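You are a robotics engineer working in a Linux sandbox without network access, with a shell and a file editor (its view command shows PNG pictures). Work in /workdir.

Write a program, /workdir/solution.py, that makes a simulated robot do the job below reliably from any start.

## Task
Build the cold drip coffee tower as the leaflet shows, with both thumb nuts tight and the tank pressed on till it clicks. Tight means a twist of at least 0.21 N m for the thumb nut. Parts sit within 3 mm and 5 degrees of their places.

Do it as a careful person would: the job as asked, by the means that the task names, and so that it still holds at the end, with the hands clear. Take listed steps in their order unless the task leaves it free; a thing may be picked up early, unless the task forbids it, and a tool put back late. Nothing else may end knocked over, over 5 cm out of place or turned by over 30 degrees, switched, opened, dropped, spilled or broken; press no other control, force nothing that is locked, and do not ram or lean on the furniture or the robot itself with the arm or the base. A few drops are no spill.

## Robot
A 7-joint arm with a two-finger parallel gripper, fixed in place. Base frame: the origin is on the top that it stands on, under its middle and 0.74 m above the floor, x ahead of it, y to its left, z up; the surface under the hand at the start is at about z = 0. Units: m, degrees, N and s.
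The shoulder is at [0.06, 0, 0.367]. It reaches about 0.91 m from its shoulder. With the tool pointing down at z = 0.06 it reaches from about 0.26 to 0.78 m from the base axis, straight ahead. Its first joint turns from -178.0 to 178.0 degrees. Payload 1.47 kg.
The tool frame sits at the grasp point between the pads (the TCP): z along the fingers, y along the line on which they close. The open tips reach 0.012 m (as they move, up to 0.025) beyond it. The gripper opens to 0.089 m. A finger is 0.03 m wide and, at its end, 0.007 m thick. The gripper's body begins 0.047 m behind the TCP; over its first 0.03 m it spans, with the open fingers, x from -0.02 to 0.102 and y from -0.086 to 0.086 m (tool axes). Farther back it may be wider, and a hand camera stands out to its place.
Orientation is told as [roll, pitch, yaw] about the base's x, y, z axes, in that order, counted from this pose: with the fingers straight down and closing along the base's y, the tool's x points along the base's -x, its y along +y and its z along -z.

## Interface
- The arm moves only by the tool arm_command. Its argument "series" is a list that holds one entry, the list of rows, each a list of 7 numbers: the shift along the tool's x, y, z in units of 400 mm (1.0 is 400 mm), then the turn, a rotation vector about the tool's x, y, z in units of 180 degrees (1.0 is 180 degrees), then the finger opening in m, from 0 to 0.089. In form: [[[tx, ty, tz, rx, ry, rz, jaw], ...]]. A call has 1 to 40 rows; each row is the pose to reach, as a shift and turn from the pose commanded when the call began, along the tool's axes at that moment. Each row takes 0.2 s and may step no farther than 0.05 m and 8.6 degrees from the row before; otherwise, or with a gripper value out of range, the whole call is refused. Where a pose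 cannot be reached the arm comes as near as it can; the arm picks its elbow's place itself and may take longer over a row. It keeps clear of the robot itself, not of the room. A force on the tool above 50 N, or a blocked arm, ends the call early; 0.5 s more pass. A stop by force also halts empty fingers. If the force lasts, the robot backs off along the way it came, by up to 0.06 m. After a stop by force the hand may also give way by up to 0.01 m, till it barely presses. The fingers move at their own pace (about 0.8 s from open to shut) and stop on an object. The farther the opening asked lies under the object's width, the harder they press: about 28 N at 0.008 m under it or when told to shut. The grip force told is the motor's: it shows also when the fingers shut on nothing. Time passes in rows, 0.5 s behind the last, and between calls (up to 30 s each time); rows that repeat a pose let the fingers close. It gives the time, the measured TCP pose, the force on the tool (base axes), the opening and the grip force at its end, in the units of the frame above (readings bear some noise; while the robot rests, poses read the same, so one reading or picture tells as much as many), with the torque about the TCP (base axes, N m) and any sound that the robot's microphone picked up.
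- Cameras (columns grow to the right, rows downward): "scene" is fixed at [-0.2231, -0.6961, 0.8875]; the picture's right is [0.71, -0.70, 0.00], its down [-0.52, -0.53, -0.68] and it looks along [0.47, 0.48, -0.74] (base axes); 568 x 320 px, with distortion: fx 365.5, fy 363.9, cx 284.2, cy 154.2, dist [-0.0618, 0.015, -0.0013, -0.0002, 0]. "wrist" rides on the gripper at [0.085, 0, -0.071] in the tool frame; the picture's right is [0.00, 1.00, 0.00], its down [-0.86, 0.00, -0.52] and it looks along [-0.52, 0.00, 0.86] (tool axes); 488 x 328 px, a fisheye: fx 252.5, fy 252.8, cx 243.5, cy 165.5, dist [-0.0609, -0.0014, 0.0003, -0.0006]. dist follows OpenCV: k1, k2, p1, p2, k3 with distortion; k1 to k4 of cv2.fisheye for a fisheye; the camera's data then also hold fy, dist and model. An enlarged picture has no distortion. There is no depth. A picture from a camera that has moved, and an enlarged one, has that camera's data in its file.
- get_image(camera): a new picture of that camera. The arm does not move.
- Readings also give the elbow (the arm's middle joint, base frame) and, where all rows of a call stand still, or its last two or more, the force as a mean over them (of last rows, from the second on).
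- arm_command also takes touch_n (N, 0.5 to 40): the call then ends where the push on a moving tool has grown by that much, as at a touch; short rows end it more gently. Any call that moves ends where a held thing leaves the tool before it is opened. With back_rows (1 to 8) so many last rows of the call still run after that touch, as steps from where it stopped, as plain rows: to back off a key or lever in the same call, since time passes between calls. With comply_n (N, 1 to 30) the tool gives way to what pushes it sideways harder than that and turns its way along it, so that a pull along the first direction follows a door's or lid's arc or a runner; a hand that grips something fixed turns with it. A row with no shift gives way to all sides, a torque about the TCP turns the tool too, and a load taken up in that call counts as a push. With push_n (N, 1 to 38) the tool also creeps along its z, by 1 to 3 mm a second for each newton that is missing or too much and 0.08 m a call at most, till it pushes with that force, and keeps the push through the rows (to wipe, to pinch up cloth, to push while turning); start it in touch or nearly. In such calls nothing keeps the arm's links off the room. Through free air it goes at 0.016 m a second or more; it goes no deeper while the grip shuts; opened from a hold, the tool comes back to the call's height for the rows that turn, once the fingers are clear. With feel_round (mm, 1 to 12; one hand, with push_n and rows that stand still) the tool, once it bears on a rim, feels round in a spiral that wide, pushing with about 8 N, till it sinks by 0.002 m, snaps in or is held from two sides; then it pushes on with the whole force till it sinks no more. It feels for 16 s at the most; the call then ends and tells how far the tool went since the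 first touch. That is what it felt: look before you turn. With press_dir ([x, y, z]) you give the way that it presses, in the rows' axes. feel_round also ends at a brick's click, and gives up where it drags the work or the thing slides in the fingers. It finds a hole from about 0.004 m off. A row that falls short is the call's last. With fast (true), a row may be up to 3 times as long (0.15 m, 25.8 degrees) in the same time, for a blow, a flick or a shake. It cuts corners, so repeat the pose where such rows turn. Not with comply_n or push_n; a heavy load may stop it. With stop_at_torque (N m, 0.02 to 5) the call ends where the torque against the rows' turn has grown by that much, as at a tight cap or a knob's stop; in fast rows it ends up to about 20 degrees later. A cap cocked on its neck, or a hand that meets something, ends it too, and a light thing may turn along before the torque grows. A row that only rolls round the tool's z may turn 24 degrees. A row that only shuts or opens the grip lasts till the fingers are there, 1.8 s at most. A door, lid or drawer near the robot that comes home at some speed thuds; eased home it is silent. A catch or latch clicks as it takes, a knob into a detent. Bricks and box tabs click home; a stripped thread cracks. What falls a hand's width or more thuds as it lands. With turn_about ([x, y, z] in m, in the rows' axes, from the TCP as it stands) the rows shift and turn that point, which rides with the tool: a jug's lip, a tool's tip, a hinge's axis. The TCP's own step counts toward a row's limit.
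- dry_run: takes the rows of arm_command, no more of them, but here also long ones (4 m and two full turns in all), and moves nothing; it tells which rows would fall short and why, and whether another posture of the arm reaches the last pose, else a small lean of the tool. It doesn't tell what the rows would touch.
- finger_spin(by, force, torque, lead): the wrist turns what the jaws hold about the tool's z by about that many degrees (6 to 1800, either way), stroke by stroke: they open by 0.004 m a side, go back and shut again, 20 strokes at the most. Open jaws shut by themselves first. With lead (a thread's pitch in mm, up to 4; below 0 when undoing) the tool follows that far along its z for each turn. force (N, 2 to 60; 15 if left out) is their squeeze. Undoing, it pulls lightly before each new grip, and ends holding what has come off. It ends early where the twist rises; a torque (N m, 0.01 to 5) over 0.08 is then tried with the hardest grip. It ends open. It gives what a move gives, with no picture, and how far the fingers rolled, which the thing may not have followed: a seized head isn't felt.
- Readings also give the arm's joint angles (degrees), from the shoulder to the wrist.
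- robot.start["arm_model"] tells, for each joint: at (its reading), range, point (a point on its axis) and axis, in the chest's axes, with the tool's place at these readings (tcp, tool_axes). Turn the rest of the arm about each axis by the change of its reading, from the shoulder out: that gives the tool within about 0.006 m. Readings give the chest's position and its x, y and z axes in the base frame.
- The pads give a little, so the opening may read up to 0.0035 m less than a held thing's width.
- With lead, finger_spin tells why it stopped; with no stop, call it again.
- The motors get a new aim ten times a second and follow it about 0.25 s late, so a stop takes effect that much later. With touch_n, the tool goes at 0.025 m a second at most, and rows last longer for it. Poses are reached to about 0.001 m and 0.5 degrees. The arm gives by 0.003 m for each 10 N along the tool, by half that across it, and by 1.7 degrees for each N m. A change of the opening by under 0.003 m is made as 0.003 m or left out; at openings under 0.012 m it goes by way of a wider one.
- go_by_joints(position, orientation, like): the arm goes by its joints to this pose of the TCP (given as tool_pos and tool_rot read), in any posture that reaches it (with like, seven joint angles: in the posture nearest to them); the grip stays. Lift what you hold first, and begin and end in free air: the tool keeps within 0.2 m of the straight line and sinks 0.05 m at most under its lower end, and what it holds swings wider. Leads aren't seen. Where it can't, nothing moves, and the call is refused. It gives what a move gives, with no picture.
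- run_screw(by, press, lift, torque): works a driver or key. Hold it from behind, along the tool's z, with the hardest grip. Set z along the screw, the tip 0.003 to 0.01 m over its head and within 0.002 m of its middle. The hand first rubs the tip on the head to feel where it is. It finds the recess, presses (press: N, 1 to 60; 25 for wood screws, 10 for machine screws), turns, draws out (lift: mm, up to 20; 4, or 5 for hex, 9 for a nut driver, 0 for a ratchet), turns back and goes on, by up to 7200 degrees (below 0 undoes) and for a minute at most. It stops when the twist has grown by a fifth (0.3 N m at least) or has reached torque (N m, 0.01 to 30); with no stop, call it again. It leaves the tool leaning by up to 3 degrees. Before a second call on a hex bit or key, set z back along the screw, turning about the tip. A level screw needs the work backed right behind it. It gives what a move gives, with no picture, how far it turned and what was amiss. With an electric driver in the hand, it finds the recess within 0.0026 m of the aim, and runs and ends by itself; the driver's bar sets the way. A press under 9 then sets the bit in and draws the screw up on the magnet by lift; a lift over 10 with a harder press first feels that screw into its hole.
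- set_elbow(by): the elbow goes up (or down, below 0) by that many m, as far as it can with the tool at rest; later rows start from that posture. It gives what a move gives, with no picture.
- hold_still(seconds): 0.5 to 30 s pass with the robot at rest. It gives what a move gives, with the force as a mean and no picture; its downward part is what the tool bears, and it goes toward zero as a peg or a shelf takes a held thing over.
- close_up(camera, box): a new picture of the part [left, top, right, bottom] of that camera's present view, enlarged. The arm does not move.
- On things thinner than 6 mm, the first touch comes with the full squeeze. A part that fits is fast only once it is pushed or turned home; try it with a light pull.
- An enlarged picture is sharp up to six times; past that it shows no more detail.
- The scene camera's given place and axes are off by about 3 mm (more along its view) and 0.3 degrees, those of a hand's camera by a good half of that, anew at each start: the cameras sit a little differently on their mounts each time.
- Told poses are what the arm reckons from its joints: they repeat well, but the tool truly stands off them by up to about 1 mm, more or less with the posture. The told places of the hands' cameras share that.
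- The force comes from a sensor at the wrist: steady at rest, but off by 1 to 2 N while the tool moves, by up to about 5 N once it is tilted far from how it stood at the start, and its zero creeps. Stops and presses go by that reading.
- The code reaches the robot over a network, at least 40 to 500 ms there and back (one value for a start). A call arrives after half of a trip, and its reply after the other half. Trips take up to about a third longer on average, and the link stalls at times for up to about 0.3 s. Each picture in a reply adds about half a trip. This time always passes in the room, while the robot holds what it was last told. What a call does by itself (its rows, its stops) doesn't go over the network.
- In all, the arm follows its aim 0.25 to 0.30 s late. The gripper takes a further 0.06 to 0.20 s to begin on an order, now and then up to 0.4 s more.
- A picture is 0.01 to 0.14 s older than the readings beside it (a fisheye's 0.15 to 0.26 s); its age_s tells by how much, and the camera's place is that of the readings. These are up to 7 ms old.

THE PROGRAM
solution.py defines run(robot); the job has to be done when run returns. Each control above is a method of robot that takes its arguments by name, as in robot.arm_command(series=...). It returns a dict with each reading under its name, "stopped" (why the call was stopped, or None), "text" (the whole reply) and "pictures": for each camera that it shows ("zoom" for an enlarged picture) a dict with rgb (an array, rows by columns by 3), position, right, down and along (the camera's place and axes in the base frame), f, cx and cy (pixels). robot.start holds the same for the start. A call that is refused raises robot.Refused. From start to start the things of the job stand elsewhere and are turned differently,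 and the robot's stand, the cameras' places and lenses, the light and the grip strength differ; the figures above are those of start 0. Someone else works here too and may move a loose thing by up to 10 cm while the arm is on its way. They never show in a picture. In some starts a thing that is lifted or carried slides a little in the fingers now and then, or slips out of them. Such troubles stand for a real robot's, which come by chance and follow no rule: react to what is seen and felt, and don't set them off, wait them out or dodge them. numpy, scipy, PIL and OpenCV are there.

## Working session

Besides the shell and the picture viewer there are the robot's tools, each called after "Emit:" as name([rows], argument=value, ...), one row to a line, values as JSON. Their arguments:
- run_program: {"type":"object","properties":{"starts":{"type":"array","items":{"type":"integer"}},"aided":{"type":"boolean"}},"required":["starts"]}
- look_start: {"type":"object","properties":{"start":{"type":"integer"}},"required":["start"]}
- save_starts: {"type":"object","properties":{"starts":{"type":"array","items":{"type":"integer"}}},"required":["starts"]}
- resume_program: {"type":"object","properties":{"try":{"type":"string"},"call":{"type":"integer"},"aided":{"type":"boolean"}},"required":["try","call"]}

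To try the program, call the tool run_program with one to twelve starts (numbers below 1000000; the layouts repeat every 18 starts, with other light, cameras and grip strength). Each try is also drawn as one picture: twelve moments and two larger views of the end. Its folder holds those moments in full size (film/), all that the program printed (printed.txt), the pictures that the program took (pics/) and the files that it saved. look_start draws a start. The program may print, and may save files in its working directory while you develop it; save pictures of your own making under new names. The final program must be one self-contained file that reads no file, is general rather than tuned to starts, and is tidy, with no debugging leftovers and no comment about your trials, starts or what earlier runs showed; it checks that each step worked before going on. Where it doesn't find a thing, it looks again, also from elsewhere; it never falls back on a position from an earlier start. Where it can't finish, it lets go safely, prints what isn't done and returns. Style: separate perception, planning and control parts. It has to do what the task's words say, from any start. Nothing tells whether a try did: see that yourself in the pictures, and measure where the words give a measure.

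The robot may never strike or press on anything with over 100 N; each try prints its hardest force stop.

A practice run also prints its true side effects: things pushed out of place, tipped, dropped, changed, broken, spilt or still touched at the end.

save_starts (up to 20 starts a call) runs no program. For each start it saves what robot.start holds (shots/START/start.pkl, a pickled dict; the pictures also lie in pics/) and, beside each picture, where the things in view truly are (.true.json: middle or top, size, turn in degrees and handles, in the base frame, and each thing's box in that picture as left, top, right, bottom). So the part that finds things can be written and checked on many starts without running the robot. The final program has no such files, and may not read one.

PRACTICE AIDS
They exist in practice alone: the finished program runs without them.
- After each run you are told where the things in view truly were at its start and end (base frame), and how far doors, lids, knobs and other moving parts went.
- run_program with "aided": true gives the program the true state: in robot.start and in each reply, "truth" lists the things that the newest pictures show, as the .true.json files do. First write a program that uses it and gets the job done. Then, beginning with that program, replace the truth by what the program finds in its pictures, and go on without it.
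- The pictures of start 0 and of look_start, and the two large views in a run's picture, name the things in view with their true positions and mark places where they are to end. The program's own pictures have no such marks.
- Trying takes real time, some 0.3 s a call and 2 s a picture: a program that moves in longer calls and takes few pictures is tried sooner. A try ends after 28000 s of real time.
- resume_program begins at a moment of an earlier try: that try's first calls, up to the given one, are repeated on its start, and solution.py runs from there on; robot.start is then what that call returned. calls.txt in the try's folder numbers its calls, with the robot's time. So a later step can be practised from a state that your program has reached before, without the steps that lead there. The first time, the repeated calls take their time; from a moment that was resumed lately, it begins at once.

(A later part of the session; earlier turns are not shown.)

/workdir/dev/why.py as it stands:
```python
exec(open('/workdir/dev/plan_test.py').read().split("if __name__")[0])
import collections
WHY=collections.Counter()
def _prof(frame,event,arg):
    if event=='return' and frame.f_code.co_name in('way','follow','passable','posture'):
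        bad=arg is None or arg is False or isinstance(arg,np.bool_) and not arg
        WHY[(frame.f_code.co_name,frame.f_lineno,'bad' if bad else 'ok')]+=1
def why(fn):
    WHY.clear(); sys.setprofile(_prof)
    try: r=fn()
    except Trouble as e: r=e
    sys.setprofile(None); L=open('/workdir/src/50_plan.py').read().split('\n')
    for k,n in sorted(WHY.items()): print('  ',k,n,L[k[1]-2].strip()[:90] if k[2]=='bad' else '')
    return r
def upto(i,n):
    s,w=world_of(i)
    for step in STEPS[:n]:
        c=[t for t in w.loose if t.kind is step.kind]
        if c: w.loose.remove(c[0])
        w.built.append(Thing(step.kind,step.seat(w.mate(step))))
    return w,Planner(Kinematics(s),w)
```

```bash
cd /workdir; cat src/50_plan* src/70_arm*
```

```text
# ======================================================================================
# Planning: postures, ways and grasps
# ======================================================================================

TOWER_TOP, SPOT_TOP = ROD_TOP + 0.03, 0.12


def clearance(points, solids, radii=0.0, enough=0.06):
    """The least distance from the points (or balls) to the solids, counted up to enough."""
    middle = (points.min(0) + points.max(0)) / 2
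    spread = np.linalg.norm(points - middle, axis=1).max() + np.max(radii)
    near = [s for s in solids if s.distance(middle) < spread + enough]
    return min([enough] + [(s.distance(points) - radii).min() for s in near])


def along(poses, step):
    """Poses at most step apart on the straight legs between the given ones."""
    yield poses[0]
    for A, B in zip(poses, poses[1:]):
        count = max(1, int(np.ceil(gap(A, B)[0] / step)))
        for k in range(count):
            yield between(A, B, (k + 1) / count)


def load_points(kind, hold):
    """Points on the hand and on the part that it holds, in the tool's frame."""
    return np.vstack([hand_points(hold.width)[::3], Thing(kind, inverse(hold.tool)).skin(0.008)])


@dataclass
class Way:
    """Straight legs from a pose in free air, reached with joints, down to where the hand has a part at pose at."""
    joints: np.ndarray
    poses: list
    at: np.ndarray
    jaw: float
    room: float


@dataclass
class Move:
    """How thing is taken, and the free spot where it is set down if it cannot go straight to its seat."""
    thing: Thing
    hold: Hold
    pick: Way
    spot: np.ndarray = None


class Planner:
    ARM_ROOM, TRAVEL_ROOM, HAND_ROOM, AMPLE_ROOM, OWN_ROOM = 0.022, 0.028, 0.0025, 0.008, 0.009

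    def __init__(self, kinematics, world):
        self.kinematics, self.world, self.chance = kinematics, world, np.random.default_rng(0)

    def arm_margin(self, joints, solids, own_room=ARM_ROOM):
        """How much more room the arm's links have than they need."""
        if not self.kinematics.allows(joints):
            return -1.0
        centres, radii = self.kinematics.balls(joints)
        folded = np.linalg.norm(centres[:2, None] - centres[10:], axis=2) - radii[:2, None] - radii[10:] + 0.018
        own = min(clearance(centres, POLE, radii), clearance(centres[10:], STAND, radii[10:]), folded.min())
        return min(clearance(centres, solids + [self.world.table], radii) - self.ARM_ROOM, own - own_room)

    def hand_margin(self, tool, points, solids):
        return clearance(apply(tool, points), solids + STAND + POLE + [self.world.table]) - self.TRAVEL_ROOM

    def posture(self, target, points):
        """Joint angles that put the tool at target in free air, or None."""
        solids = self.world.shunned()
        if self.hand_margin(target, points, solids) < 0:
            return None
        return next((q for q in self.kinematics.postures(target) if self.arm_margin(q, solids) > 0.003), None)

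    def vantage(self, point, level, spin=0, screens=()):
        """Joint angles at which the camera, level high, looks at point past the screens; None if there are none.

        The hand's turn is near spin, counted from the camera standing outward."""
        pitches = (15, 0, 30, -12, 42)
        turns = sorted(range(-135, 136, 45), key=lambda other: abs(other - spin))
        for spin, pitch in sorted(itertools.product(turns, pitches),
                                  key=lambda pair: turns.index(pair[0]) + 1.5 * pitches.index(pair[1])):
            axes = tool_axes(bearing(point - SHOULDER) + 180 + spin, pitch)
            sight = axes @ CAMERA[:3, 2]
            eye = point + sight * (level - point[2]) / sight[2]
            if not hidden(point, eye, screens):
                joints = self.posture(pose(eye - axes @ CAMERA[:3, 3], axes), hand_points(OPEN)[::3])
                if joints is not None and -42 < joints[1] and abs(joints[2]) < 50:
                    return joints
        return None

    def can_shift(self, joints, target, points):
        """Whether the tool can go a short way straight to target."""
        joints, solids = self.kinematics.solve(target, joints), self.world.solids()
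        return self.arm_margin(joints, solids, 0.012) > 0 and self.hand_margin(target, points, solids) > -0.018

    def follow(self, poses, solids):
        """Joint angles at the first pose from which the arm can follow the straight legs, or None."""
        for start in self.kinematics.postures(poses[0]):
            joints = start
            for k, stop in enumerate(along(poses, 0.05)):
                before, joints = joints, self.kinematics.solve(stop, joints)
                if self.arm_margin(joints, solids, 0.012 if k else 0.025) < 0 or np.abs(joints - before).max() > 90:
                    break
            else:
                return start
        return None

    def _rises(self, joints):
        """The same posture, and postures higher up and nearer to the middle of the reach."""
        yield joints
        tool = self.kinematics.forward(joints)
        outward = (tool[:3, 3] - SHOULDER) * (1, 1, 0)
        inward = unit(outward) * np.clip(np.linalg.norm(outward), 0.33, 0.55) - outward
        for level, share in ((0.22, 0), (0.32, 0), (0.42, 0), (0.42, 1), (0.52, 1)):
            if level > tool[2, 3] + 0.03:
                raised = self.kinematics.solve(shifted(tool, Z * (level - tool[2, 3]) + share * inward), joints)
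                if raised is not None:
                    yield raised
        if abs(joints[2]) > 20:
            yield np.array([joints[0], 0, joints[2], 102, 0, 78, joints[6]])
        for spread in (0, -25, 25):
            yield np.array([joints[0] + joints[2] + spread, 0, 0, 102, 0, 78, joints[6]])

    def _chain(self, stops, points, leeway):
        """The shortest chain of stops from the first to the last that leaves enough room; None if there is none."""
        solids, last = self.world.shunned(), len(stops) - 1

        def margins(joints):
            return leeway + np.array([self.arm_margin(joints, solids),
                                      self.hand_margin(self.kinematics.forward(joints), points, solids)])

        first_lack, last_lack = (np.maximum(0.002 - margins(end), 0) for end in (stops[0], stops[last]))
        free = {k for k in range(1, last) if margins(stops[k]).min() > 0} | {last}

        def passable(a, b):
            count = int(np.ceil(np.abs((stops[b] - stops[a]) * (1, 1, 1, 1, 0.5, 0.5, 0.3)).max() / 2.5)) + 1
            for share in sorted(np.linspace(0, 1, count + 1)[1:], key=lambda s: abs(s - 0.5)):
                excused = np.maximum(first_lack * (a == 0) * (1 - share ** 2),
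                                     last_lack * (b == last) * (1 - (1 - share) ** 2))
                if (margins(stops[a] + share * (stops[b] - stops[a])) + excused).min() < 0:
                    return False
            return True

        queue, reached = [(0.0, [0])], set()
        while queue:
            cost, path = heapq.heappop(queue)
            if path[-1] in reached or len(path) > 1 and not passable(*path[-2:]):
                continue
            if path[-1] == last:
                return [stops[k] for k in path[1:]]
            reached.add(path[-1])
            for k in free - reached:
                heapq.heappush(queue, (cost + 40 + np.abs(stops[k] - stops[path[-1]])[:6].max(), path + [k]))
        return None

    def route(self, start, goal, points, trail=()):
        """Postures to pass on the way from start to goal; the joints move evenly from each to the next.

        The trail holds postures that the arm has come through."""
        stops = [*self._rises(start), *trail, *list(self._rises(goal))[::-1]]
        for leeway, count in (((0, 0), 0), ((0.005, 0.012), 0), ((0.005, 0.012), 100), ((0.008, 0.012), 250)):
            detours = [stops[k] + self.chance.normal(size=7) * self.chance.uniform(4, 20)
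                       for k in self.chance.integers(len(stops), size=count)]
            chain = self._chain(stops[:1] + detours + stops[1:], points, np.array(leeway))
            if chain:
                return chain
        raise Trouble("there is no free way for the arm")

    def way(self, thing, at, hold, rises):
        """The way down to a hand that takes or leaves thing at the pose at; None if it is barred.

        Rises are the way's corners as seen from its end."""
        tool, part = at @ hold.tool, Thing(thing.kind, at)
        poses = [shifted(tool, rise) for rise in rises[::-1]] + [tool]
        lowest = apply(tool, hand_points(hold.width))[:, 2].min()
        others = [s for s in self.world.solids(without=thing) + self.world.board_solids() if s.top > lowest - 0.0003]
        if lowest < 0.0005:
            return None
        for spare in (0.018, 0.012, 0.007):
            jaw = round(min(OPEN, hold.width + spare), 3)
            points = np.vstack([hand_points(jaw), finger_points(hold.width)])
            if clearance(apply(tool, points), STAND + POLE) < self.OWN_ROOM:
                continue
            room = min(clearance(apply(T, points), others) for T in along([shifted(tool, rises[0]), tool], 0.03))
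            if room > self.AMPLE_ROOM or room > self.HAND_ROOM and spare < 0.01:
                break
        else:
            return None
        if clearance(apply(tool, palm_points()), part.solids) < 0.004:
            return None
        load = part.skin(0.006)
        for T in along(poses, 0.03):
            hand = apply(T, hand_points(jaw))
            if (clearance(hand, others) < self.HAND_ROOM or clearance(hand, STAND + POLE) < self.OWN_ROOM
                    or clearance(load + T[:3, 3] - tool[:3, 3], STAND) < 0.003):
                return None
        joints = self.follow(poses, others)
        return None if joints is None else Way(joints, poses, at, jaw, room)

    def _best(self, ways, enough=4):
        """The roomiest of the first few ways that are not barred."""
        found = []
        for way in ways:
            if way is not None:
                found.append(way)
                if way.room > 2 * self.AMPLE_ROOM or len(found) == enough:
                    break
        return max(found, key=lambda way: way.room, default=None)

    def _turns(self, thing, hold):
        """The poses of the part that look alike; those come first that put the hand's camera outward."""
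        step = 15 if thing.kind.round else 180
        alike = [thing.at]
        if thing.kind.reversible:
            alike.append(thing.at @ pose(Z * thing.kind.height, turn(X, 180)))
        options = []
        for at in alike:
            at = Thing(thing.kind, at).levelled().at
            options += [at @ pose(axes=turn(Z, spin)) for spin in range(0, 360, step)]
        outward = unit((thing.middle - SHOULDER) * (1, 1, 0))
        tools = [(at, at @ hold.tool) for at in options]
        tools = [(at, tool) for at, tool in tools if tool[2, 2] < -0.15 and abs(tool[2, 1]) < 0.55]
        return [at for at, tool in sorted(tools, key=lambda pair: -pair[1][:3, 0] @ outward)]

    def pick(self, thing, hold):
        outward = unit((thing.middle - SHOULDER) * (1, 1, 0))
        rolled = 0.05 < abs(hold.tool[2, 1]) < 0.9
        outs = (0.03, 0.08) if rolled or STAND[0].distance(thing.middle) < 0.16 else (0,)
        ends = [[Z * 0.04 + 0.03 * outward * rolled, Z * 0.12 + out * outward] for out in outs]
        if self.world.in_tower(thing):
            ends = [[Z * 0.04, Z * max(0.07, TOWER_TOP - thing.skin(0.02)[:, 2].min())]]
        return self._best(self.way(thing, at, hold, [Z * 0.018, *end]) for at in self._turns(thing, hold) for end in ends)

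    def place(self, thing, goal, hold, top):
        """The way down to goal; at its start the part's foot hangs at the level top at least."""
        rise = max(0.05, top - goal[2, 3])
        return self._best(self.way(thing, at, hold, [Z * rise]) for at in self._turns(Thing(thing.kind, goal), hold))

    def free_spots(self, thing, tilt):
        """Poses at that tilt on the table, with room round them and in easy reach; roomy ones near thing come first."""
        world = self.world
        spots = ground_grid((-0.6, -0.7), (0.7, 0.7), 0.04).reshape(-1, 3).astype(float)
        others = world.solids(without=thing) + world.board_solids() + STAND
        room = np.min([s.distance(spots + Z * s.at[2, 3].clip(0, 0.08)) - 0.03 * (s.top > 0.15) for s in others], axis=0)
        room -= max(thing.kind.radius, thing.kind.height / 2 * bool(tilt))
        inside = (np.abs(apply(inverse(world.table.at), spots)[:, :2]) < np.array(world.table.half[:2]) - 0.08).all(1)
        reach = np.linalg.norm((spots - SHOULDER)[:, :2], axis=1)
        cost = np.linalg.norm(spots - thing.middle, axis=1) * 0.05 - np.minimum(room, 0.09)
        good = inside & (reach > 0.3) & (reach < 0.6) & (room > 0.025)
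        return [pose(spot, turn(Z, bearing(spot - SHOULDER) + spin)) @ thing.kind.resting(tilt)
                for spot in spots[good][np.argsort(cost[good])][:10] for spin in ((0, 180, 90, -90) if tilt else (90,))]

    def _drop(self, kind, hold, tilt):
        """How far over the table a part has to be let go at that tilt, for the hand to stay clear of the table."""
        poses = self._turns(Thing(kind, kind.resting(tilt)), hold)[:None if tilt else 1]
        return max(0.0, 0.001 - max((apply(at @ hold.tool, hand_points(hold.width))[:, 2].min() for at in poses), default=-1))

    def spot_for(self, thing, hold, later=(), tilt=0):
        """A free spot where thing can be let go with hold, and be taken again with one of the later holds."""
        drop = self._drop(thing.kind, hold, tilt)
        for spot in self.free_spots(thing, tilt):
            if self.place(thing, shifted(spot, Z * drop), hold, SPOT_TOP):
                at, thing.at = thing.at, spot
                good = not later or any(self.pick(thing, other) for other in later)
                thing.at = at
                if good:
                    return shifted(spot, Z * drop)
        return None

    def _turning_holds(self, thing, tilt):
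        """The holds with which thing could be let go at that tilt without falling far, the best first."""
        kind, half_turn = thing.kind, min(45, abs(min(thing.tilt, 110) - tilt) / 2)
        leans = sorted((0, 15, -15, 30, -30, 45, -45, 58, -58), key=lambda lean: abs(abs(lean) - half_turn))
        drops = {hold: self._drop(kind, hold.shut, tilt) for hold in (*kind.fitting, *thing.fetching_holds(leans))}
        most = 0.025 if tilt or kind.height < 2.3 * kind.radius else 0.004
        return sorted((hold for hold in drops if drops[hold] < most), key=lambda hold: drops[hold] // 0.004)

    def _aside(self, thing, later=()):
        """A move that stands thing up on a free spot, or failing that, leaves it where that is easier."""
        kind, stages = thing.kind, thing.kind.stages(thing.tilt)
        for count, tilt in enumerate(stages):
            if tilt:
                lying = Thing(kind, kind.resting(tilt))
                later = [hold for better in stages[:count] if tilt in kind.stances for hold in self._turning_holds(lying, better)]
            for hold in self._turning_holds(thing, tilt):
                pick = self.pick(thing, hold)
                spot = pick and self.spot_for(thing, hold.shut, later, tilt)
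                if spot is not None:
                    return Move(thing, hold, pick, spot)
        return None

    def move(self, things, seat):
        """The next move that brings one of the things to seat: straight, by way of a free spot, or by clearing the way."""
        kind = things[0].kind
        holds = []
        for hold in kind.fitting:
            if self.place(things[0], seat, hold.shut, TOWER_TOP):
                holds.append(hold)
                for thing in things:
                    pick = self.pick(thing, hold)
                    if pick:
                        return Move(thing, hold, pick)
        if not holds:
            raise Trouble(f"the hand cannot bring the {kind.name} to its place")
        neighbours = sorted(set(self.world.loose) - set(things), key=lambda t: np.linalg.norm(t.middle - things[0].middle))
        moves = itertools.chain((self._aside(thing, holds) for thing in things),
                                (self._aside(t) for t in neighbours if np.linalg.norm(t.middle - things[0].middle) < 0.13))
        move = next(filter(None, moves), None)
        if move is None:
            raise Trouble(f"the hand cannot get at the {kind.name}")
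        return move


# ======================================================================================
# Control: the arm
# ======================================================================================

class Arm:
    """Moves the tool in the base frame and keeps the newest readings."""

    def __init__(self, robot, planner):
        self.robot, self.planner = robot, planner
        self.jaw, self.clicks, self.trail = OPEN, 0, []
        self._read(robot.start)

    def _read(self, reply):
        """Takes in a reply, and tells why its call was stopped, if it was."""
        self.text, self.stopped, self.resting = reply["text"], reply["stopped"], False
        self.at = self.aim = pose(reply["tool_pos"], tool_axes(*reply["tool_rot"][::-1]))
        self.joints, self.opening = np.array(reply["joint angles"]), reply["opening"]
        self.clicks += any(line.startswith("heard") and ("snap" in line or "click" in line)
                           for line in self.text.splitlines())
        return self.stopped

    def _aimed_at(self, aim):
        """Takes aim as the pose last commanded, unless the reply speaks against that."""
        off, askew = gap(aim, self.at)
        if off < 0.0022 and askew < 1.5 and "measured one" not in self.text:
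            self.aim = aim

    def _row(self, target):
        step = inverse(self.aim) @ target
        spin = Rotation.from_matrix(step[:3, :3]).as_rotvec(degrees=True)
        return [float(v) for v in (*step[:3, 3] / 0.4, *spin / 180, self.jaw)]

    def line(self, target, step=0.04, **how):
        """Goes straight to target in rows of that length, and tells why it stopped short, if it did."""
        start, (length, angle) = self.aim, gap(self.aim, target)
        count = int(np.clip(np.ceil(max(length / step, angle / 7)), 1, 40))
        rows = [self._row(between(start, target, (k + 1) / count)) for k in range(count)]
        if self._read(self.robot.arm_command(series=[rows], **how)):
            way = target[:3, 3] - start[:3, 3]
            target = between(start, target, np.clip((self.at - start)[:3, 3] @ way / (way @ way + 1e-9), 0, 1))
        self._aimed_at(target)
        return self.stopped

    def go(self, target, **how):
        """Goes straight to target, where nothing should be in the way."""
        if self.line(target, **how) or self.aim is not target and self.line(target, **how):
            raise Trouble(f"the arm was stopped: {self.stopped}")

    def rise(self, level):
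        """Goes straight up to level, as far as it can."""
        target = shifted(self.aim, Z * (level - self.aim[2, 3]))
        if level > self.aim[2, 3] and not self.line(target) and self.aim is not target:
            self.line(target)

    def _by_joints(self, joints):
        target = self.planner.kinematics.forward(joints)
        angles = Rotation.from_matrix(target[:3, :3] @ TOOL_DOWN).as_euler("xyz", degrees=True)
        try:
            reply = self.robot.go_by_joints(position=target[:3, 3].tolist(), orientation=angles.tolist(), like=joints.tolist())
        except self.robot.Refused:
            if gap(self.aim, target)[0] > 0.3:
                raise Trouble("the arm finds no way") from None
            return self.go(target)
        if self._read(reply):
            raise Trouble(f"the arm was stopped: {self.stopped}")
        self._aimed_at(target)

    def travel(self, goal, points):
        """Goes by joints to the posture goal; points are the hand and its load, in the tool's frame."""
        for stop in self.planner.route(self.joints, goal, points, self.trail):
            start = self.joints
            self.trail = [start] + self.trail[:3]
            count = int(np.ceil(np.abs((stop - start) * (1, 1.2, 1, 1, 0.7, 0.7, 0.3)).max() / 65))
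            for k in range(count):
                self._by_joints(start + (stop - start) * (k + 1) / count)

    def rest(self):
        """Lets the arm come to rest."""
        if not self.resting:
            aim = self.aim
            self._read(self.robot.hold_still(seconds=0.5))
            self.aim, self.resting = aim, True

    def set_jaw(self, opening):
        opening = float(np.clip(opening, 0, OPEN))
        if opening != self.jaw:
            self.jaw = opening
            self.line(self.aim)

    def push_down(self, force):
        """Pushes straight down with that force for a while."""
        down = (self.aim[:3, :3].T @ -Z).tolist()
        self._read(self.robot.arm_command(series=[[self._row(self.aim)] * 10], push_n=force, press_dir=down))

    def spin(self, degrees, torque, lead):
        """Turns what lies between the jaws like a nut, and tells whether the twist rose to the torque."""
        self._read(self.robot.finger_spin(by=degrees, force=15, torque=torque, lead=lead))
        return "rose to the torque" in self.text
```

```bash
cd /workdir; cat src/75_scout* src/40_camera*; sed -n 178,204p src/32_fit.py; cat dev/hook.py; cat dev/slide2.py; cat dev/replan.py
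```

```text
# ======================================================================================
# Control: looking about
# ======================================================================================

class Scout:
    """Takes the camera about with an empty hand, and enters what it finds into the world."""

    def __init__(self, arm, camera, planner):
        self.arm, self.camera, self.planner, self.world = arm, camera, planner, planner.world
        self.sides = itertools.cycle((70, -70, 0, 135, -135))

    def visit(self, joints):
        """Goes to that posture, and tells whether it got there."""
        if joints is None:
            return False
        try:
            self.arm.set_jaw(OPEN)
            self.arm.travel(joints, hand_points(OPEN)[::3])
        except Trouble:
            return False
        return True

    def _pictures(self, postures):
        postures = sorted((joints for joints in postures if joints is not None), key=lambda q: q[0] + q[2])
        return [self.camera.whole() for joints in postures if self.visit(joints)]

    def _survey(self, spin):
        """Pictures of the whole table."""
        depth, width, _ = self.world.table.half
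        spots = [apply(self.world.table.at, (u * depth, v * width, 0.02))
                 for u in (-0.45, 0.4) for v in (-0.72, -0.36, 0, 0.36, 0.72)]
        outward = [(spot - SHOULDER) * (1, 1, 0) for spot in spots]
        spots = [spot - out + unit(out) * np.clip(np.linalg.norm(out), 0.2, 0.72) for spot, out in zip(spots, outward)]
        return self._pictures(self.planner.vantage(spot, 0.45, spin) for spot in spots)

    def _finder(self, views, ruled_out=()):
        return Finder(self.world, views, self.world.table.at[:3, 3], 1.0, ruled_out)

    def _find_leaflet(self, views):
        for foot in self._finder(views).guess([LEAFLET_FOOT]):
            facing = pose(axes=turn(Z, 180 * (foot.at[:3, 1] @ self.world.table.at[:3, 0] < 0)))
            leaflet = fit(Thing(LEAFLET, foot.at @ facing), views, (0.01, 0.01, 0.0005, 0.2, 0.2, 3), (0.025, 0.01, 0.005))[0]
            self.world.fixtures = leaflet.solids + [s.moved(leaflet.at) for s in LEAFLET_PROP]

    def _calibrate(self):
        """Looks at the base from four sides, which shows how the camera sits on the hand."""
        base, looks = self.world.base, []
        yaws = [bearing(base.at[:3, 0]) + 45 + 90 * k for k in range(4)]
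        for yaw in sorted(yaws, key=lambda yaw: wrap(180 + bearing(base.middle - SHOULDER) - yaw)):
            if self.visit(self.planner.posture(pose(base.at[:3, 3] + Z * 0.31, tool_axes(yaw)), hand_points(OPEN)[::3])):
                views = [self.camera.zoom(apply(base.at, (x, 0, ROD_TOP)), 0.02) for x in (-ROD_X, ROD_X)]
                views += [self.camera.zoom(apply(base.at, Z * PLATE_TOP), 0.06), self.camera.whole()]
                looks.append([view for view in views if view is not None])
        if len(looks) < 2:
            raise Trouble("the base cannot be looked at from enough sides")
        self.camera.error, self.world.base = calibrate(base, looks)

    def explore(self):
        """Finds the leaflet, the base, the boards and the parts."""
        self.arm.rise(0.36)
        views = []
        for spin in (0, 90, -90):
            views += self._survey(spin)
            self.camera.learn_tint(views)
            self._find_leaflet(views)
            self.world.base = next(iter(self._finder(views).guess([BASE])), None)
            if self.world.fixtures and self.world.base:
                break
        else:
            raise Trouble("the base or the leaflet is not to be seen")
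        self.world.unknown = 0.09
        self._calibrate()
        views = [view.mount(self.camera.error) for view in views]
        self.world.boards = self._finder(views).guess([PEG_BOARD, RACK])
        self._sift(views, self.world.table.at[:3, 3], 1.0)
        self._search_table(lambda missing: missing)
        self._turn_peg_board()

    def _turn_peg_board(self):
        """The pegs are on the side where the long sleeves stand."""
        for board in self.world.boards:
            sides = [apply(inverse(board.at), thing.middle)[1] for thing in self.world.loose_of(LONG_SLEEVE)]
            if board.kind is PEG_BOARD and sum(sides) < 0:
                board.at = board.at @ pose(axes=turn(Z, 180))

    def _inspect(self, guesses, spin):
        """Looks closely at each guess, and enters the parts that are truly there."""
        def screens(guess):
            return STAND + self.world.standing() + [s for other in guesses if other is not guess for s in other.solids]

        def peak(guess):
            return guess.middle + Z * 0.002

        waiting = sorted(guesses, key=lambda guess: bearing(guess.middle - SHOULDER))
        while waiting:
            first = waiting.pop(0)
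            joints = self.planner.vantage(peak(first), 0.36, spin, screens(first))
            if not self.visit(joints if joints is not None else self.planner.vantage(peak(first), 0.42, spin)):
                continue
            others = [guess for guess in waiting if self.camera.shows_well(guess, screens(guess))]
            for guess in [first] + others:
                view = self.camera.zoom(guess.skin(0.02), 0.03)
                if view is not None:
                    self.world.admit(Finder(self.world, [view], guess.middle, 0.035).identify(list(dict.fromkeys(PARTS)), guess))
            waiting = [guess for guess in waiting if guess not in others]

    def _sift(self, views, around, radius, spin=0):
        """Inspects the spots where the views suggest a missing part, the likeliest first."""
        ruled_out = []
        for toppled, vague in ((False, 0), (False, 0), (True, 0), (False, 3)):
            if not self.world.missing() or not views:
                break
            finder = Finder(self.world, views, around, radius, ruled_out)
            guesses = finder.guess([SOMETHING] * vague or self.world.missing(), toppled)
            self._inspect(guesses, spin)
            ruled_out += [guess.middle for guess in guesses]

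    def _search_table(self, wanted):
        """Surveys the table from other sides as long as wanted(missing kinds) holds."""
        for _ in range(2):
            if wanted(self.world.missing()):
                spin = next(self.sides)
                self._sift(self._survey(spin), self.world.table.at[:3, 3], 1.0, spin)

    def search(self, kind, around):
        """Takes stock again round a point where a part went astray; if it is not there, on the whole table."""
        around = around * (1, 1, 0)
        self.world.loose = [t for t in self.world.loose if np.linalg.norm((t.middle - around)[:2]) > 0.12]
        views = self._pictures(self.planner.vantage(around, 0.42, spin) for spin in (0, 90, -90))
        self._sift(views, around, 0.25)
        self._search_table(lambda missing: kind in missing)

    def views_round(self, thing):
        """Enlarged pictures of a part on the tower, from two sides."""
        top = apply(thing.at, Z * (thing.kind.height + 0.002))
        screens = [s for s in self.world.standing() if s.distance(top) > 0.005]
        return [self.camera.zoom(thing.skin(0.01), 0.02) for spin in (-45, 45)
                if self.visit(self.planner.vantage(top, 0.48, spin, screens))]

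    def find_tower(self):
        """Finds the base again after it has been shifted."""
        base, unknown = self.world.base, self.world.unknown
        self.world.unknown = World.unknown
        views = self._pictures(self.planner.vantage(base.at[:3, 3], 0.52, spin) for spin in (0, 90, -90))
        self.world.unknown = unknown
        for guess in Finder(replace(self.world, base=None, built=[]), views, base.at[:3, 3], 0.2).guess([BASE]):
            guess.at = guess.at @ pose(axes=turn(Z, 180 * (guess.at[:3, 0] @ base.at[:3, 0] < 0)))
            self.world.move_tower(fit(guess, views, SHIFTED, (0.008, 0.003))[0].at)


class Camera:
    """Takes pictures with the wrist camera, and knows how it truly sits on the hand."""

    def __init__(self, robot, arm):
        self.robot, self.arm = robot, arm
        self.lens = View(robot.start["pictures"]["wrist"])
        self.mount, self.error, self.tint = inverse(arm.at) @ self.lens.told, np.eye(4), None

    def _view(self, picture, load=()):
        view = View(picture, self.arm.opening).mount(self.error)
        view.tint, view.load = self.tint, list(load)
        self.arm.at = view.told @ inverse(self.mount)
        return view

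    def learn_tint(self, views):
        self.tint = table_tint(views)
        for view in views:
            view.tint = self.tint

    def whole(self):
        self.arm.rest()
        return self._view(self.robot.get_image(camera="wrist")["pictures"]["wrist"])

    def sees(self, points):
        """Which of the points lie in the present view."""
        self.lens.at = self.arm.at @ self.mount @ self.error
        return self.lens.inside(points)

    def shows_well(self, thing, screens):
        """Whether thing is near, in full view, and seen from above but not straight down."""
        if not self.sees(thing.skin(0.03)).all():
            return False
        sight = thing.middle - self.lens.eye
        hand = [s.moved(self.arm.at).grown(0.006, 0.006) for s in finger_solids(self.arm.opening) + palm_solids()[:1]]
        return (np.linalg.norm(sight) < 0.45 and angle_between(sight, -Z) > 12 and angle_between(sight, self.lens.at[:3, 2]) < 30
                and not any(hidden(point, self.lens.eye, screens + hand) for point in (thing.middle, thing.at[:3, 3] + Z * 0.004)))

    def zoom(self, points, margin, load=()):
        """An enlarged picture of the points, with a margin round them; None if too few of them are in view."""
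        self.arm.rest()
        points = np.atleast_2d(points)
        seen = self.sees(points)
        if seen.mean() < 0.25:
            return None
        pixels = self.lens.project(points[seen])
        rim = margin * self.lens.focal[0] / np.linalg.norm(points[seen] - self.lens.eye, axis=1).min()
        middle, half = (pixels.min(0) + pixels.max(0)) / 2, np.maximum(np.ptp(pixels, axis=0) / 2 + rim, 40)
        corners = np.clip([middle - half, middle + half], 0, self.lens.size)
        return self._view(self.robot.close_up(camera="wrist", box=corners.ravel().tolist())["pictures"]["zoom"], load)
    starts = [thing] + [fit(thing, views, slack, (reach, reach / 2.5), respond, screens, frame)[0]
                        for respond in (edge_response, colour_response) if reach > 0.004]
    fine = np.minimum(slack, (0.0012, 0.0012, 0.0012, 2, 2, 2))
    fits = [fit(start, views, fine, (0.0025, 0.001), edge_response, screens, frame)[0] for start in starts]
    shares = [evidence(seen, views, screens)[0] for seen in fits]
    worths = [(share + 0.5 * colour_share(seen, views, screens)) * (share > convincing(thing.kind) - 0.05)
              for seen, share in zip(fits, shares)]
    return (fits[int(np.argmax(worths))], max(worths)) if max(worths) > 0 else (None, 0.0)


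def convincing(kind):
    """The share of its edges that a part shows at least, where it truly is."""
    return 0.47 if kind.clear else 0.7


def borne_out(thing, views, screens=()):
    return evidence(thing, views, screens)[0] > convincing(thing.kind) - 0.05


def evidence(thing, views, screens=()):
    """How well the views show the edges of thing (0 to 1), and the mean length of these edges."""
    found = [(view, visible_edges(thing, view, screens)) for view in views]
    responses = [edge_response(view, edges, np.linspace(-0.002, 0.002, 41))[0][:, 16:25].max(1)
                 for view, edges in found if len(edges.points) > 5]
    if not responses:
        return 0.0, 0.0
    return np.concatenate(responses).mean(), sum(map(len, responses)) * thing.kind.edge_step / len(views)


# ---------------- dev hook (never part of the final program) ----------------
import time as _tm, pickle as _pk, traceback as _tb, os as _os, copy as _cp
np.set_printoptions(precision=4,suppress=True,linewidth=200)
_KINDS={k.name:k for k in PARTS+[BASE,ROD,RODS,PEG_BOARD,RACK,SOMETHING,LEAFLET,LEAFLET_FOOT]}
_R=None; _B=None; _N=[0]
def _t(th): return None if th is None else (th.kind.name,th.at.copy())
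def _s(th): return 'None' if th is None else '%s %s t%.1f y%.1f'%(th.kind.name,np.round(th.middle*1000,1).tolist(),th.tilt,bearing(th.at[:3,0] if th.tilt<45 or th.tilt>135 else th.at[:3,2]))
def _v(v):
    d={k:x for k,x in v.__dict__.items() if k not in('levels','materials','hand','rgb','load')}; d['free']=None
    d['load']=[(s.at,s.half,s.material) for s in v.load]; d['jpg']=cv2.imencode('.png',v.rgb)[1]; return d
def _sol(ss): return [(s.at,tuple(s.half),s.material) for s in ss]
def _dump(tag,obj):
    _N[0]+=1; _pk.dump(obj,open('d%03d_%s.pkl'%(_N[0],tag),'wb')); return 'd%03d'%_N[0]
def _world(w): return dict(table=_sol([w.table]),unknown=w.unknown,fixtures=_sol(w.fixtures),boards=[_t(t) for t in w.boards],base=_t(w.base),loose=[_t(t) for t in w.loose],built=[_t(t) for t in w.built])
def _unworld(d,w=None):
    T=lambda t:None if t is None else Thing(_KINDS[t[0]],t[1])
    w=w or World(None); w.table=Solid(*d['table'][0]); w.unknown=d['unknown']; w.fixtures=[Solid(*s) for s in d['fixtures']]
    w.boards=[T(t) for t in d['boards']]; w.base=T(d['base']); w.loose=[T(t) for t in d['loose']]; w.built=[T(t) for t in d['built']]; return w
def _wrap(cls,name,before=None,after=None):
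    fn=getattr(cls,name)
    def g(self,*a,**k):
        if before: before(self,*a,**k)
        t0=_tm.process_time()
        try: r=fn(self,*a,**k)
        except Trouble as e: _R.note('!!',name,type(e).__name__,e); raise
        if after: after(self,r,_tm.process_time()-t0,*a,**k)
        return r
    setattr(cls,name,g)
def _hs(m): return str(m.thing.kind.fitting.index(m.hold)) if m.hold in m.thing.kind.fitting else 'F%.0f/%.0f'%(m.hold.width*1e3,angle_between(m.pick.poses[-1][:3,2],-Z))
def _truth(th):
    c=[t for t in _R.__dict__.get('truth',[]) if np.linalg.norm(np.array(t['centre'])-th.middle)<0.02]
    return ' TRUE %s'%[(t['name'],t['centre'],t['tilt']) for t in c] if c else ''
def _install():
    global local_fit
    lf=local_fit
    def local_fit(thing,views,slack,screens=(),frame=None):
        vs=[v for v in views if v is not None]; r,w=lf(thing,views,slack,screens,frame)
        f=r or thing; ev=evidence(f,vs,screens)
        import sys; who=sys._getframe(1).f_code.co_name
        if who=='identify': return r,w
        if who=='<genexpr>': who='sits_right'
        tag=_dump(who.strip('_'),dict(thing=_t(thing),fit=_t(f),views=[_v(v) for v in vs],slack=slack,frame=frame,screens=_sol(screens),tool=_B.arm.at))
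        _R.note(tag,who,'w%.2f'%w if r else 'REJECT','ev%.2f len%.2f'%ev,'d',np.round((f.middle-thing.middle)*1000,1).tolist(),'%.1fdeg'%gap(f.at,thing.at)[1],_s(f),_truth(f))
        return r,w
    def state(b,step):
        _pk.dump(dict(world=_world(b.world),error=b.camera.error,tint=b.camera.tint,start=_START,jaw=b.arm.jaw,call=_R.n),open('state%02d.pkl'%len(b.world.built),'wb'))
        _R.note('=== STEP',len(b.world.built),step.kind.name,'call',_R.n)
    _wrap(Builder,'do',state)
    _wrap(Finder,'guess',None,lambda f,r,t,kinds,toppled=False:_R.note('guess %.1fs'%t,len(kinds),toppled,'; '.join(_s(x) for x in r),
        _dump('guess',dict(views=[_v(v) for v in f.views],world=_world(_B.world),found=[_t(x) for x in r],kinds=[k.name for k in kinds])) if len(r)<len(kinds) or kinds[0] is not BASE and kinds[0] in PARTS else ''))
    fi=Finder.__init__
    def init(f,world,views,around,radius,ruled_out=()): fi(f,world,views,around,radius,ruled_out); f.args=(_world(world),around,radius)
    Finder.__init__=init
    _wrap(Finder,'identify',None,lambda f,r,t,kinds,g:_R.note(_dump('identify',dict(views=[_v(v) for v in f.views],guess=_t(g),args=f.args,found=[_t(x) for x in r])),'identify %.1fs'%t,np.round(f.args[1]*1000).tolist(),'; '.join(_s(x)+' ev%.2f'%evidence(x,f.views)[0] for x in r)))
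    _wrap(Planner,'move',None,lambda p,m,t,*a:_R.note('move %.1fs'%t,_s(m.thing),'hold',_hs(m),'room %.1f'%(m.pick.room*1000),'spot',None if m.spot is None else _s(Thing(m.thing.kind,m.spot))))
    _wrap(Scout,'_calibrate',None,lambda s,r,t:_R.note('calib',s.camera.error[:3,3]*1000,Rotation.from_matrix(s.camera.error[:3,:3]).as_rotvec(degrees=True),_s(s.world.base)))
    _wrap(Hand,'check',None,lambda h,r,t:_R.note('in hand',np.round(inverse(h.hold.tool)[:3,3]*1000,1).tolist(),np.round(inverse(h.hold.tool)[:3,2],3).tolist()))
    _wrap(Fitter,'_insert',None,lambda b,r,t,step,tool:_R.note('insert',r,np.round((b.arm.at[:3,3]-tool[:3,3])*1000,1).tolist()))
    _wrap(Builder,'_recover',lambda b,step,tr:_R.note('RECOVER',type(tr).__name__,tr))
    _wrap(Arm,'travel')
_run=run
def run(robot):
    global _R,_B,_START
    _R=_Log(robot); _install(); _START=robot.start
    init=Builder.__init__
    def binit(b,r):
        global _B,_START
        _B=b
        if not RESUME: return init(b,r)
        d=_pk.load(open(RESUME,'rb')); now=r.start; _START=r.start=d['start']; init(b,r); b.arm._read(now if 'tool_pos' in now else robot.hold_still(seconds=0.5))
        _unworld(d['world'],b.world); b.camera.error,b.camera.tint,b.arm.jaw=d['error'],d['tint'],d['jaw']; b.scout.explore=lambda:None
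        do=b.do; b.do=lambda step:do(step) if len(b.world.built)<=STEPS.index(step)<=LAST else None
    Builder.__init__=binit
    if not RESUME:
        do=Builder.do; Builder.do=lambda b,step:do(b,step) if STEPS.index(step)<=LAST else None
    try: _run(_R)
    except Exception: _R.note(_tb.format_exc()); print(_tb.format_exc()[-600:])
    _R.note('END'); _pk.dump(dict(world=_world(_B.world),start=_START,error=_B.camera.error,tint=_B.camera.tint),open('end.pkl','wb'))
# collects, per take: gripped view and check views with truth; caches raw fits for policy tests
exec(open('/workdir/dev/env.py').read())
import re
def fits(part,view,tool):
    if part.kind.round:
        return local_fit(part,[view],HELD,frame=pose(part.middle,turn_between(Z,part.middle-view.eye))),local_fit(part,[view],SLID,frame=tool)
    return local_fit(part,[view],TURNED),local_fit(part,[view],TIPPED)
rows=[]
for run in sys.argv[2:]:
    cur=None; last=None
    for l in open(run+'/log.txt'):
        m=re.match(r'# (d\d+) (_gripped|check) ',l)
        if not m: continue
        d=pickle.load(open(glob.glob(f'{run}/{m[1]}_*.pkl')[0],'rb'))
        if not d['views']: continue
        v=unview(d['views'][0]); k=_KINDS[d['thing'][0]]
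        if m[2]=='_gripped':
            g=TH(d['fit']); (h,wh),(s,ws)=fits(g,v,d['tool'])
            cur=dict(true=inverse(d['tool'])@g.at,seems=inverse(d['tool'])@(s or g).at,g=(wh,ws)); continue
        if d['slack'] in(SLID,TIPPED) or cur is None: continue
        T=re.search(r' TRUE (.*)',l); w=k.name.replace('-',' ').split()
        T=[t for t in eval(T[1]) if all(x in t[0] for x in w)] if T else []
        if not T: continue
        tool=d['tool']; a=Thing(k,tool@cur['true']); b=Thing(k,tool@cur['seems'])
        (ha,wa),(sa,wsa)=fits(a,v,tool); (hb,wb),(sb,wsb)=fits(b,v,tool)
        rows.append(dict(run=run[-3:],tag=m[1],kind=k.name,T=np.array(T[0][1]),Tt=T[0][2],g=cur['g'],a=_t(a),b=_t(b),ha=_t(ha),sa=_t(sa),hb=_t(hb),sb=_t(sb),w=(wa,wsa,wb,wsb)))
pickle.dump(rows,open(sys.argv[1],'wb'))
# replan.py RUN : plan the next move from end.pkl
exec(open('/workdir/dev/why.py').read())
def endworld(run):
    d=pickle.load(open(glob.glob(f'/workdir/runs/{run}*/end.pkl')[0],'rb')); w=_unworld(d['world']); w.loose=[w.grounded(t) for t in w.loose]
    return w,Planner(Kinematics(d['start']),w)
if __name__=='__main__':
  for run in sys.argv[1:]:
    w,p=endworld(run); step=STEPS[len(w.built)]
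    print(run,[_s(t) for t in w.loose_of(step.kind)])
    m=why(lambda:p.move(w.loose_of(step.kind),step.seat(w.mate(step))))
    print(m if isinstance(m,Exception) else (_s(m.thing),_hs(m),m.pick.room,m.spot if m.spot is None else _s(Thing(m.thing.kind,m.spot))))
```

```bash
cd /workdir; cat /tmp/t2.py; ls -la /tmp/s_a.pkl /tmp/s_b.pkl; cat dev/ed.py; cat dev/why.py; cat dev/env.py; cat dev/build.sh; cat dev/st.sh
```

```text
exec(open('/workdir/dev/env.py').read())
rows=pickle.load(open('/tmp/s_a.pkl','rb'))+pickle.load(open('/tmp/s_b.pkl','rb'))
def err(t,r): return None if t is None else np.round((t.middle-r['T'])*1e3,1).tolist()
G=lambda r,k:r[k] and TH(r[k])
print(len(rows))
for r in sorted(rows,key=lambda r:r['kind']):
    wa,wsa,wb,wsb=r['w']; a=G(r,'a')
    if max(wsa,wsb)-wa>0.05 or np.abs(a.middle-r['T']).max()>0.0022:
        s=G(r,'sb') if wsb>wsa else G(r,'sa'); diff=s and Thing(a.kind,s.at@inverse(G(r,'b').at)@a.at)
        print(r['run'],r['tag'],r['kind'][:7],'g%+.2f'%(r['g'][1]-r['g'][0]),'gainA %.2f gainAB %.2f'%(max(wsa,wsb)-wa,max(wsa,wsb)-max(wa,wb)),'prior',err(a,r),'slid',err(s,r),'diff',err(diff,r))
-rw-r--r-- 1 agent agent 220384 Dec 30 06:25 /tmp/s_a.pkl
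-rw-r--r-- 1 agent agent 243991 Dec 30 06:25 /tmp/s_b.pkl
def edit(path,*pairs):
    s=open(path).read()
    for a,b in pairs:
        assert s.count(a)==1,(path,a,s.count(a))
        s=s.replace(a,b)
    open(path,'w').write(s)
def cut(path,a,b,new):
    s=open(path).read(); i=s.index(a); j=len(s) if b is None else s.index(b,i)
    open(path,'w').write(s[:i]+new+s[j:])
exec(open('/workdir/dev/plan_test.py').read().split("if __name__")[0])
import collections
WHY=collections.Counter()
def _prof(frame,event,arg):
    if event=='return' and frame.f_code.co_name in('way','follow','passable','posture'):
        bad=arg is None or arg is False or isinstance(arg,np.bool_) and not arg
        WHY[(frame.f_code.co_name,frame.f_lineno,'bad' if bad else 'ok')]+=1
def why(fn):
    WHY.clear(); sys.setprofile(_prof)
    try: r=fn()
    except Trouble as e: r=e
    sys.setprofile(None); L=open('/workdir/src/50_plan.py').read().split('\n')
    for k,n in sorted(WHY.items()): print('  ',k,n,L[k[1]-2].strip()[:90] if k[2]=='bad' else '')
    return r
def upto(i,n):
    s,w=world_of(i)
    for step in STEPS[:n]:
        c=[t for t in w.loose if t.kind is step.kind]
        if c: w.loose.remove(c[0])
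        w.built.append(Thing(step.kind,step.seat(w.mate(step))))
    return w,Planner(Kinematics(s),w)
import sys,glob,pickle,os; sys.path.insert(0,'/workdir/dev')
from mont import mont
from cam0 import start,loadpic
for _f in sorted(glob.glob('/workdir/src/*.py')): exec(compile(open(_f).read(),_f,'exec'))
np.set_printoptions(precision=4,suppress=True,linewidth=170)
def plane(v,o,eu,ev,ur,vr,S,grid=None,lab=2):
    U,V=np.meshgrid(np.arange(ur[0],ur[1],1/S),np.arange(vr[0],vr[1],1/S))
    im=v.sample(v.rgb[...,::-1].copy(),v.project(np.array(o)+U[...,None]*np.array(eu)+V[...,None]*np.array(ev)))
    im=(255*(im/255.)**0.75).astype('u1')
    if grid:
        for t in np.arange(np.ceil(ur[0]/grid)*grid,ur[1]-1/S,grid):
            x=int(round((t-ur[0])*S)); im[::5,x]=(0,0,255) if abs(t)>1e-6 else (0,255,0)
            if round(t/grid)%lab==0: cv2.putText(im,'%d'%round(t*1000),(x-8,im.shape[0]-4),0,0.35,(0,255,255),1)
        for t in np.arange(np.ceil(vr[0]/grid)*grid,vr[1]-1/S,grid):
            y=int(round((t-vr[0])*S)); im[y,::5]=(0,0,255) if abs(t)>1e-6 else (0,255,0)
            if round(t/grid)%lab==0: cv2.putText(im,'%d'%round(-t*1000),(0,y+3),0,0.35,(0,255,255),1)
    return im
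exec(open('/workdir/dev/truthworld.py').read())
def overlay(v,things,scale=1,screens=()):
    im=(255*(v.rgb[...,::-1]/255.)**0.65).astype('u1').copy()
    if scale!=1: im=cv2.resize(im,None,fx=scale,fy=scale,interpolation=cv2.INTER_CUBIC)
    for th,col in things:
        e=visible_edges(th,v,screens)
        for u in (v.project(e.points)+0.5)*scale-0.5: cv2.circle(im,tuple(np.int32(np.round(u*16))),12,col,-1,cv2.LINE_AA,4)
    return im
KINDS={k.name:k for k in NAMES.values()}
exec(open('/workdir/dev/hook.py').read().split('def _wrap')[0]); exec('def _hs'+open('/workdir/dev/hook.py').read().split('def _hs')[1].split('\n')[0])
def unview(d):
    v=View.__new__(View); v.free=None; v.__dict__.update(d); v.rgb=cv2.imdecode(d['jpg'],1); v.load=[Solid(*s) for s in d['load']]; return v
def TH(t): return Thing(_KINDS[t[0]],t[1])
def dump(run,tag): return pickle.load(open(glob.glob(f'/workdir/runs/{run}*/{tag}*.pkl')[0],'rb'))
def topview(w,c=(0.25,0),half=0.55,S=400,extra=(),title=''):
    im=np.full((S,S,3),255,'u1'); k=S/2/half
    px=lambda p:np.int32(np.c_[S/2-(p[:,1]-c[1])*k,S/2-(p[:,0]-c[0])*k])
    for ss,col in [([w.table],(250,225,200)),(STAND[:1]+STAND[2:]+POLE[:1],(90,90,90)),(w.fixtures,(200,200,200)),(w.board_solids(),(130,190,230)),(w.base.solids[:1],(60,90,140)),(w.base.solids[1:],(0,0,0))]+[(t.solids,(0,160,0) if t.kind.clear else (0,0,200)) for t in w.loose]:
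        for s in ss: cv2.fillConvexPoly(im,cv2.convexHull(px(s.skin(0.01 if max(s.half)<0.1 else 0.1))),col)
    for t in w.loose: cv2.putText(im,t.kind.name.split()[-1][:3] if 'sleeve' not in t.kind.name else t.kind.name[:2],tuple(px(t.middle[None])[0]+(4,-4)),0,0.35,(0,0,0),1)
    for P,col in extra:
        for u in px(P): cv2.circle(im,tuple(u),0,col,-1)
    cv2.putText(im,title,(3,14),0,0.5,(0,0,255),1); return im
#!/bin/bash
# build.sh final | build.sh [LAST [RESUME_STATE]]
cd /workdir
if [ "$1" = final ]; then cat src/*.py > solution.py
else (cat src/*.py dev/logrobot.py dev/hook.py; echo "LAST=${1:-99}; RESUME='${2}'") > solution.py; fi
python3 -c "import ast;ast.parse(open('solution.py').read())"; python3 -m pyflakes solution.py 2>/dev/null | head
#!/bin/bash
# st.sh RUN from to [width]: '#' lines between markers
awk -v a="$2" -v b="$3" 'index($0,a){p=1} p{print} p&&index($0,b)&&!index($0,a){exit}' /workdir/runs/$1/log.txt | grep "^#" | grep -v " tighten w\|in hand" | python3 -c "
import sys,re
for l in sys.stdin:
    l=l.rstrip()[2:]
    m=re.search(r' TRUE (.*)',l)
    if m:
        T=eval(m.group(1)); k=re.search(r'deg ([a-z -]+) \[',l); w=k.group(1).replace('-',' ').split() if k else ['']
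        T=[t for t in T if all(x in t[0] for x in w)]; l=l[:m.start()]+(' T%s/%s'%(T[0][1],T[0][2]) if T else '')
        if k: l=l.replace(k.group(1)+' [','[')
    print(l.replace(', ',',')[:${4:-170}])"
```

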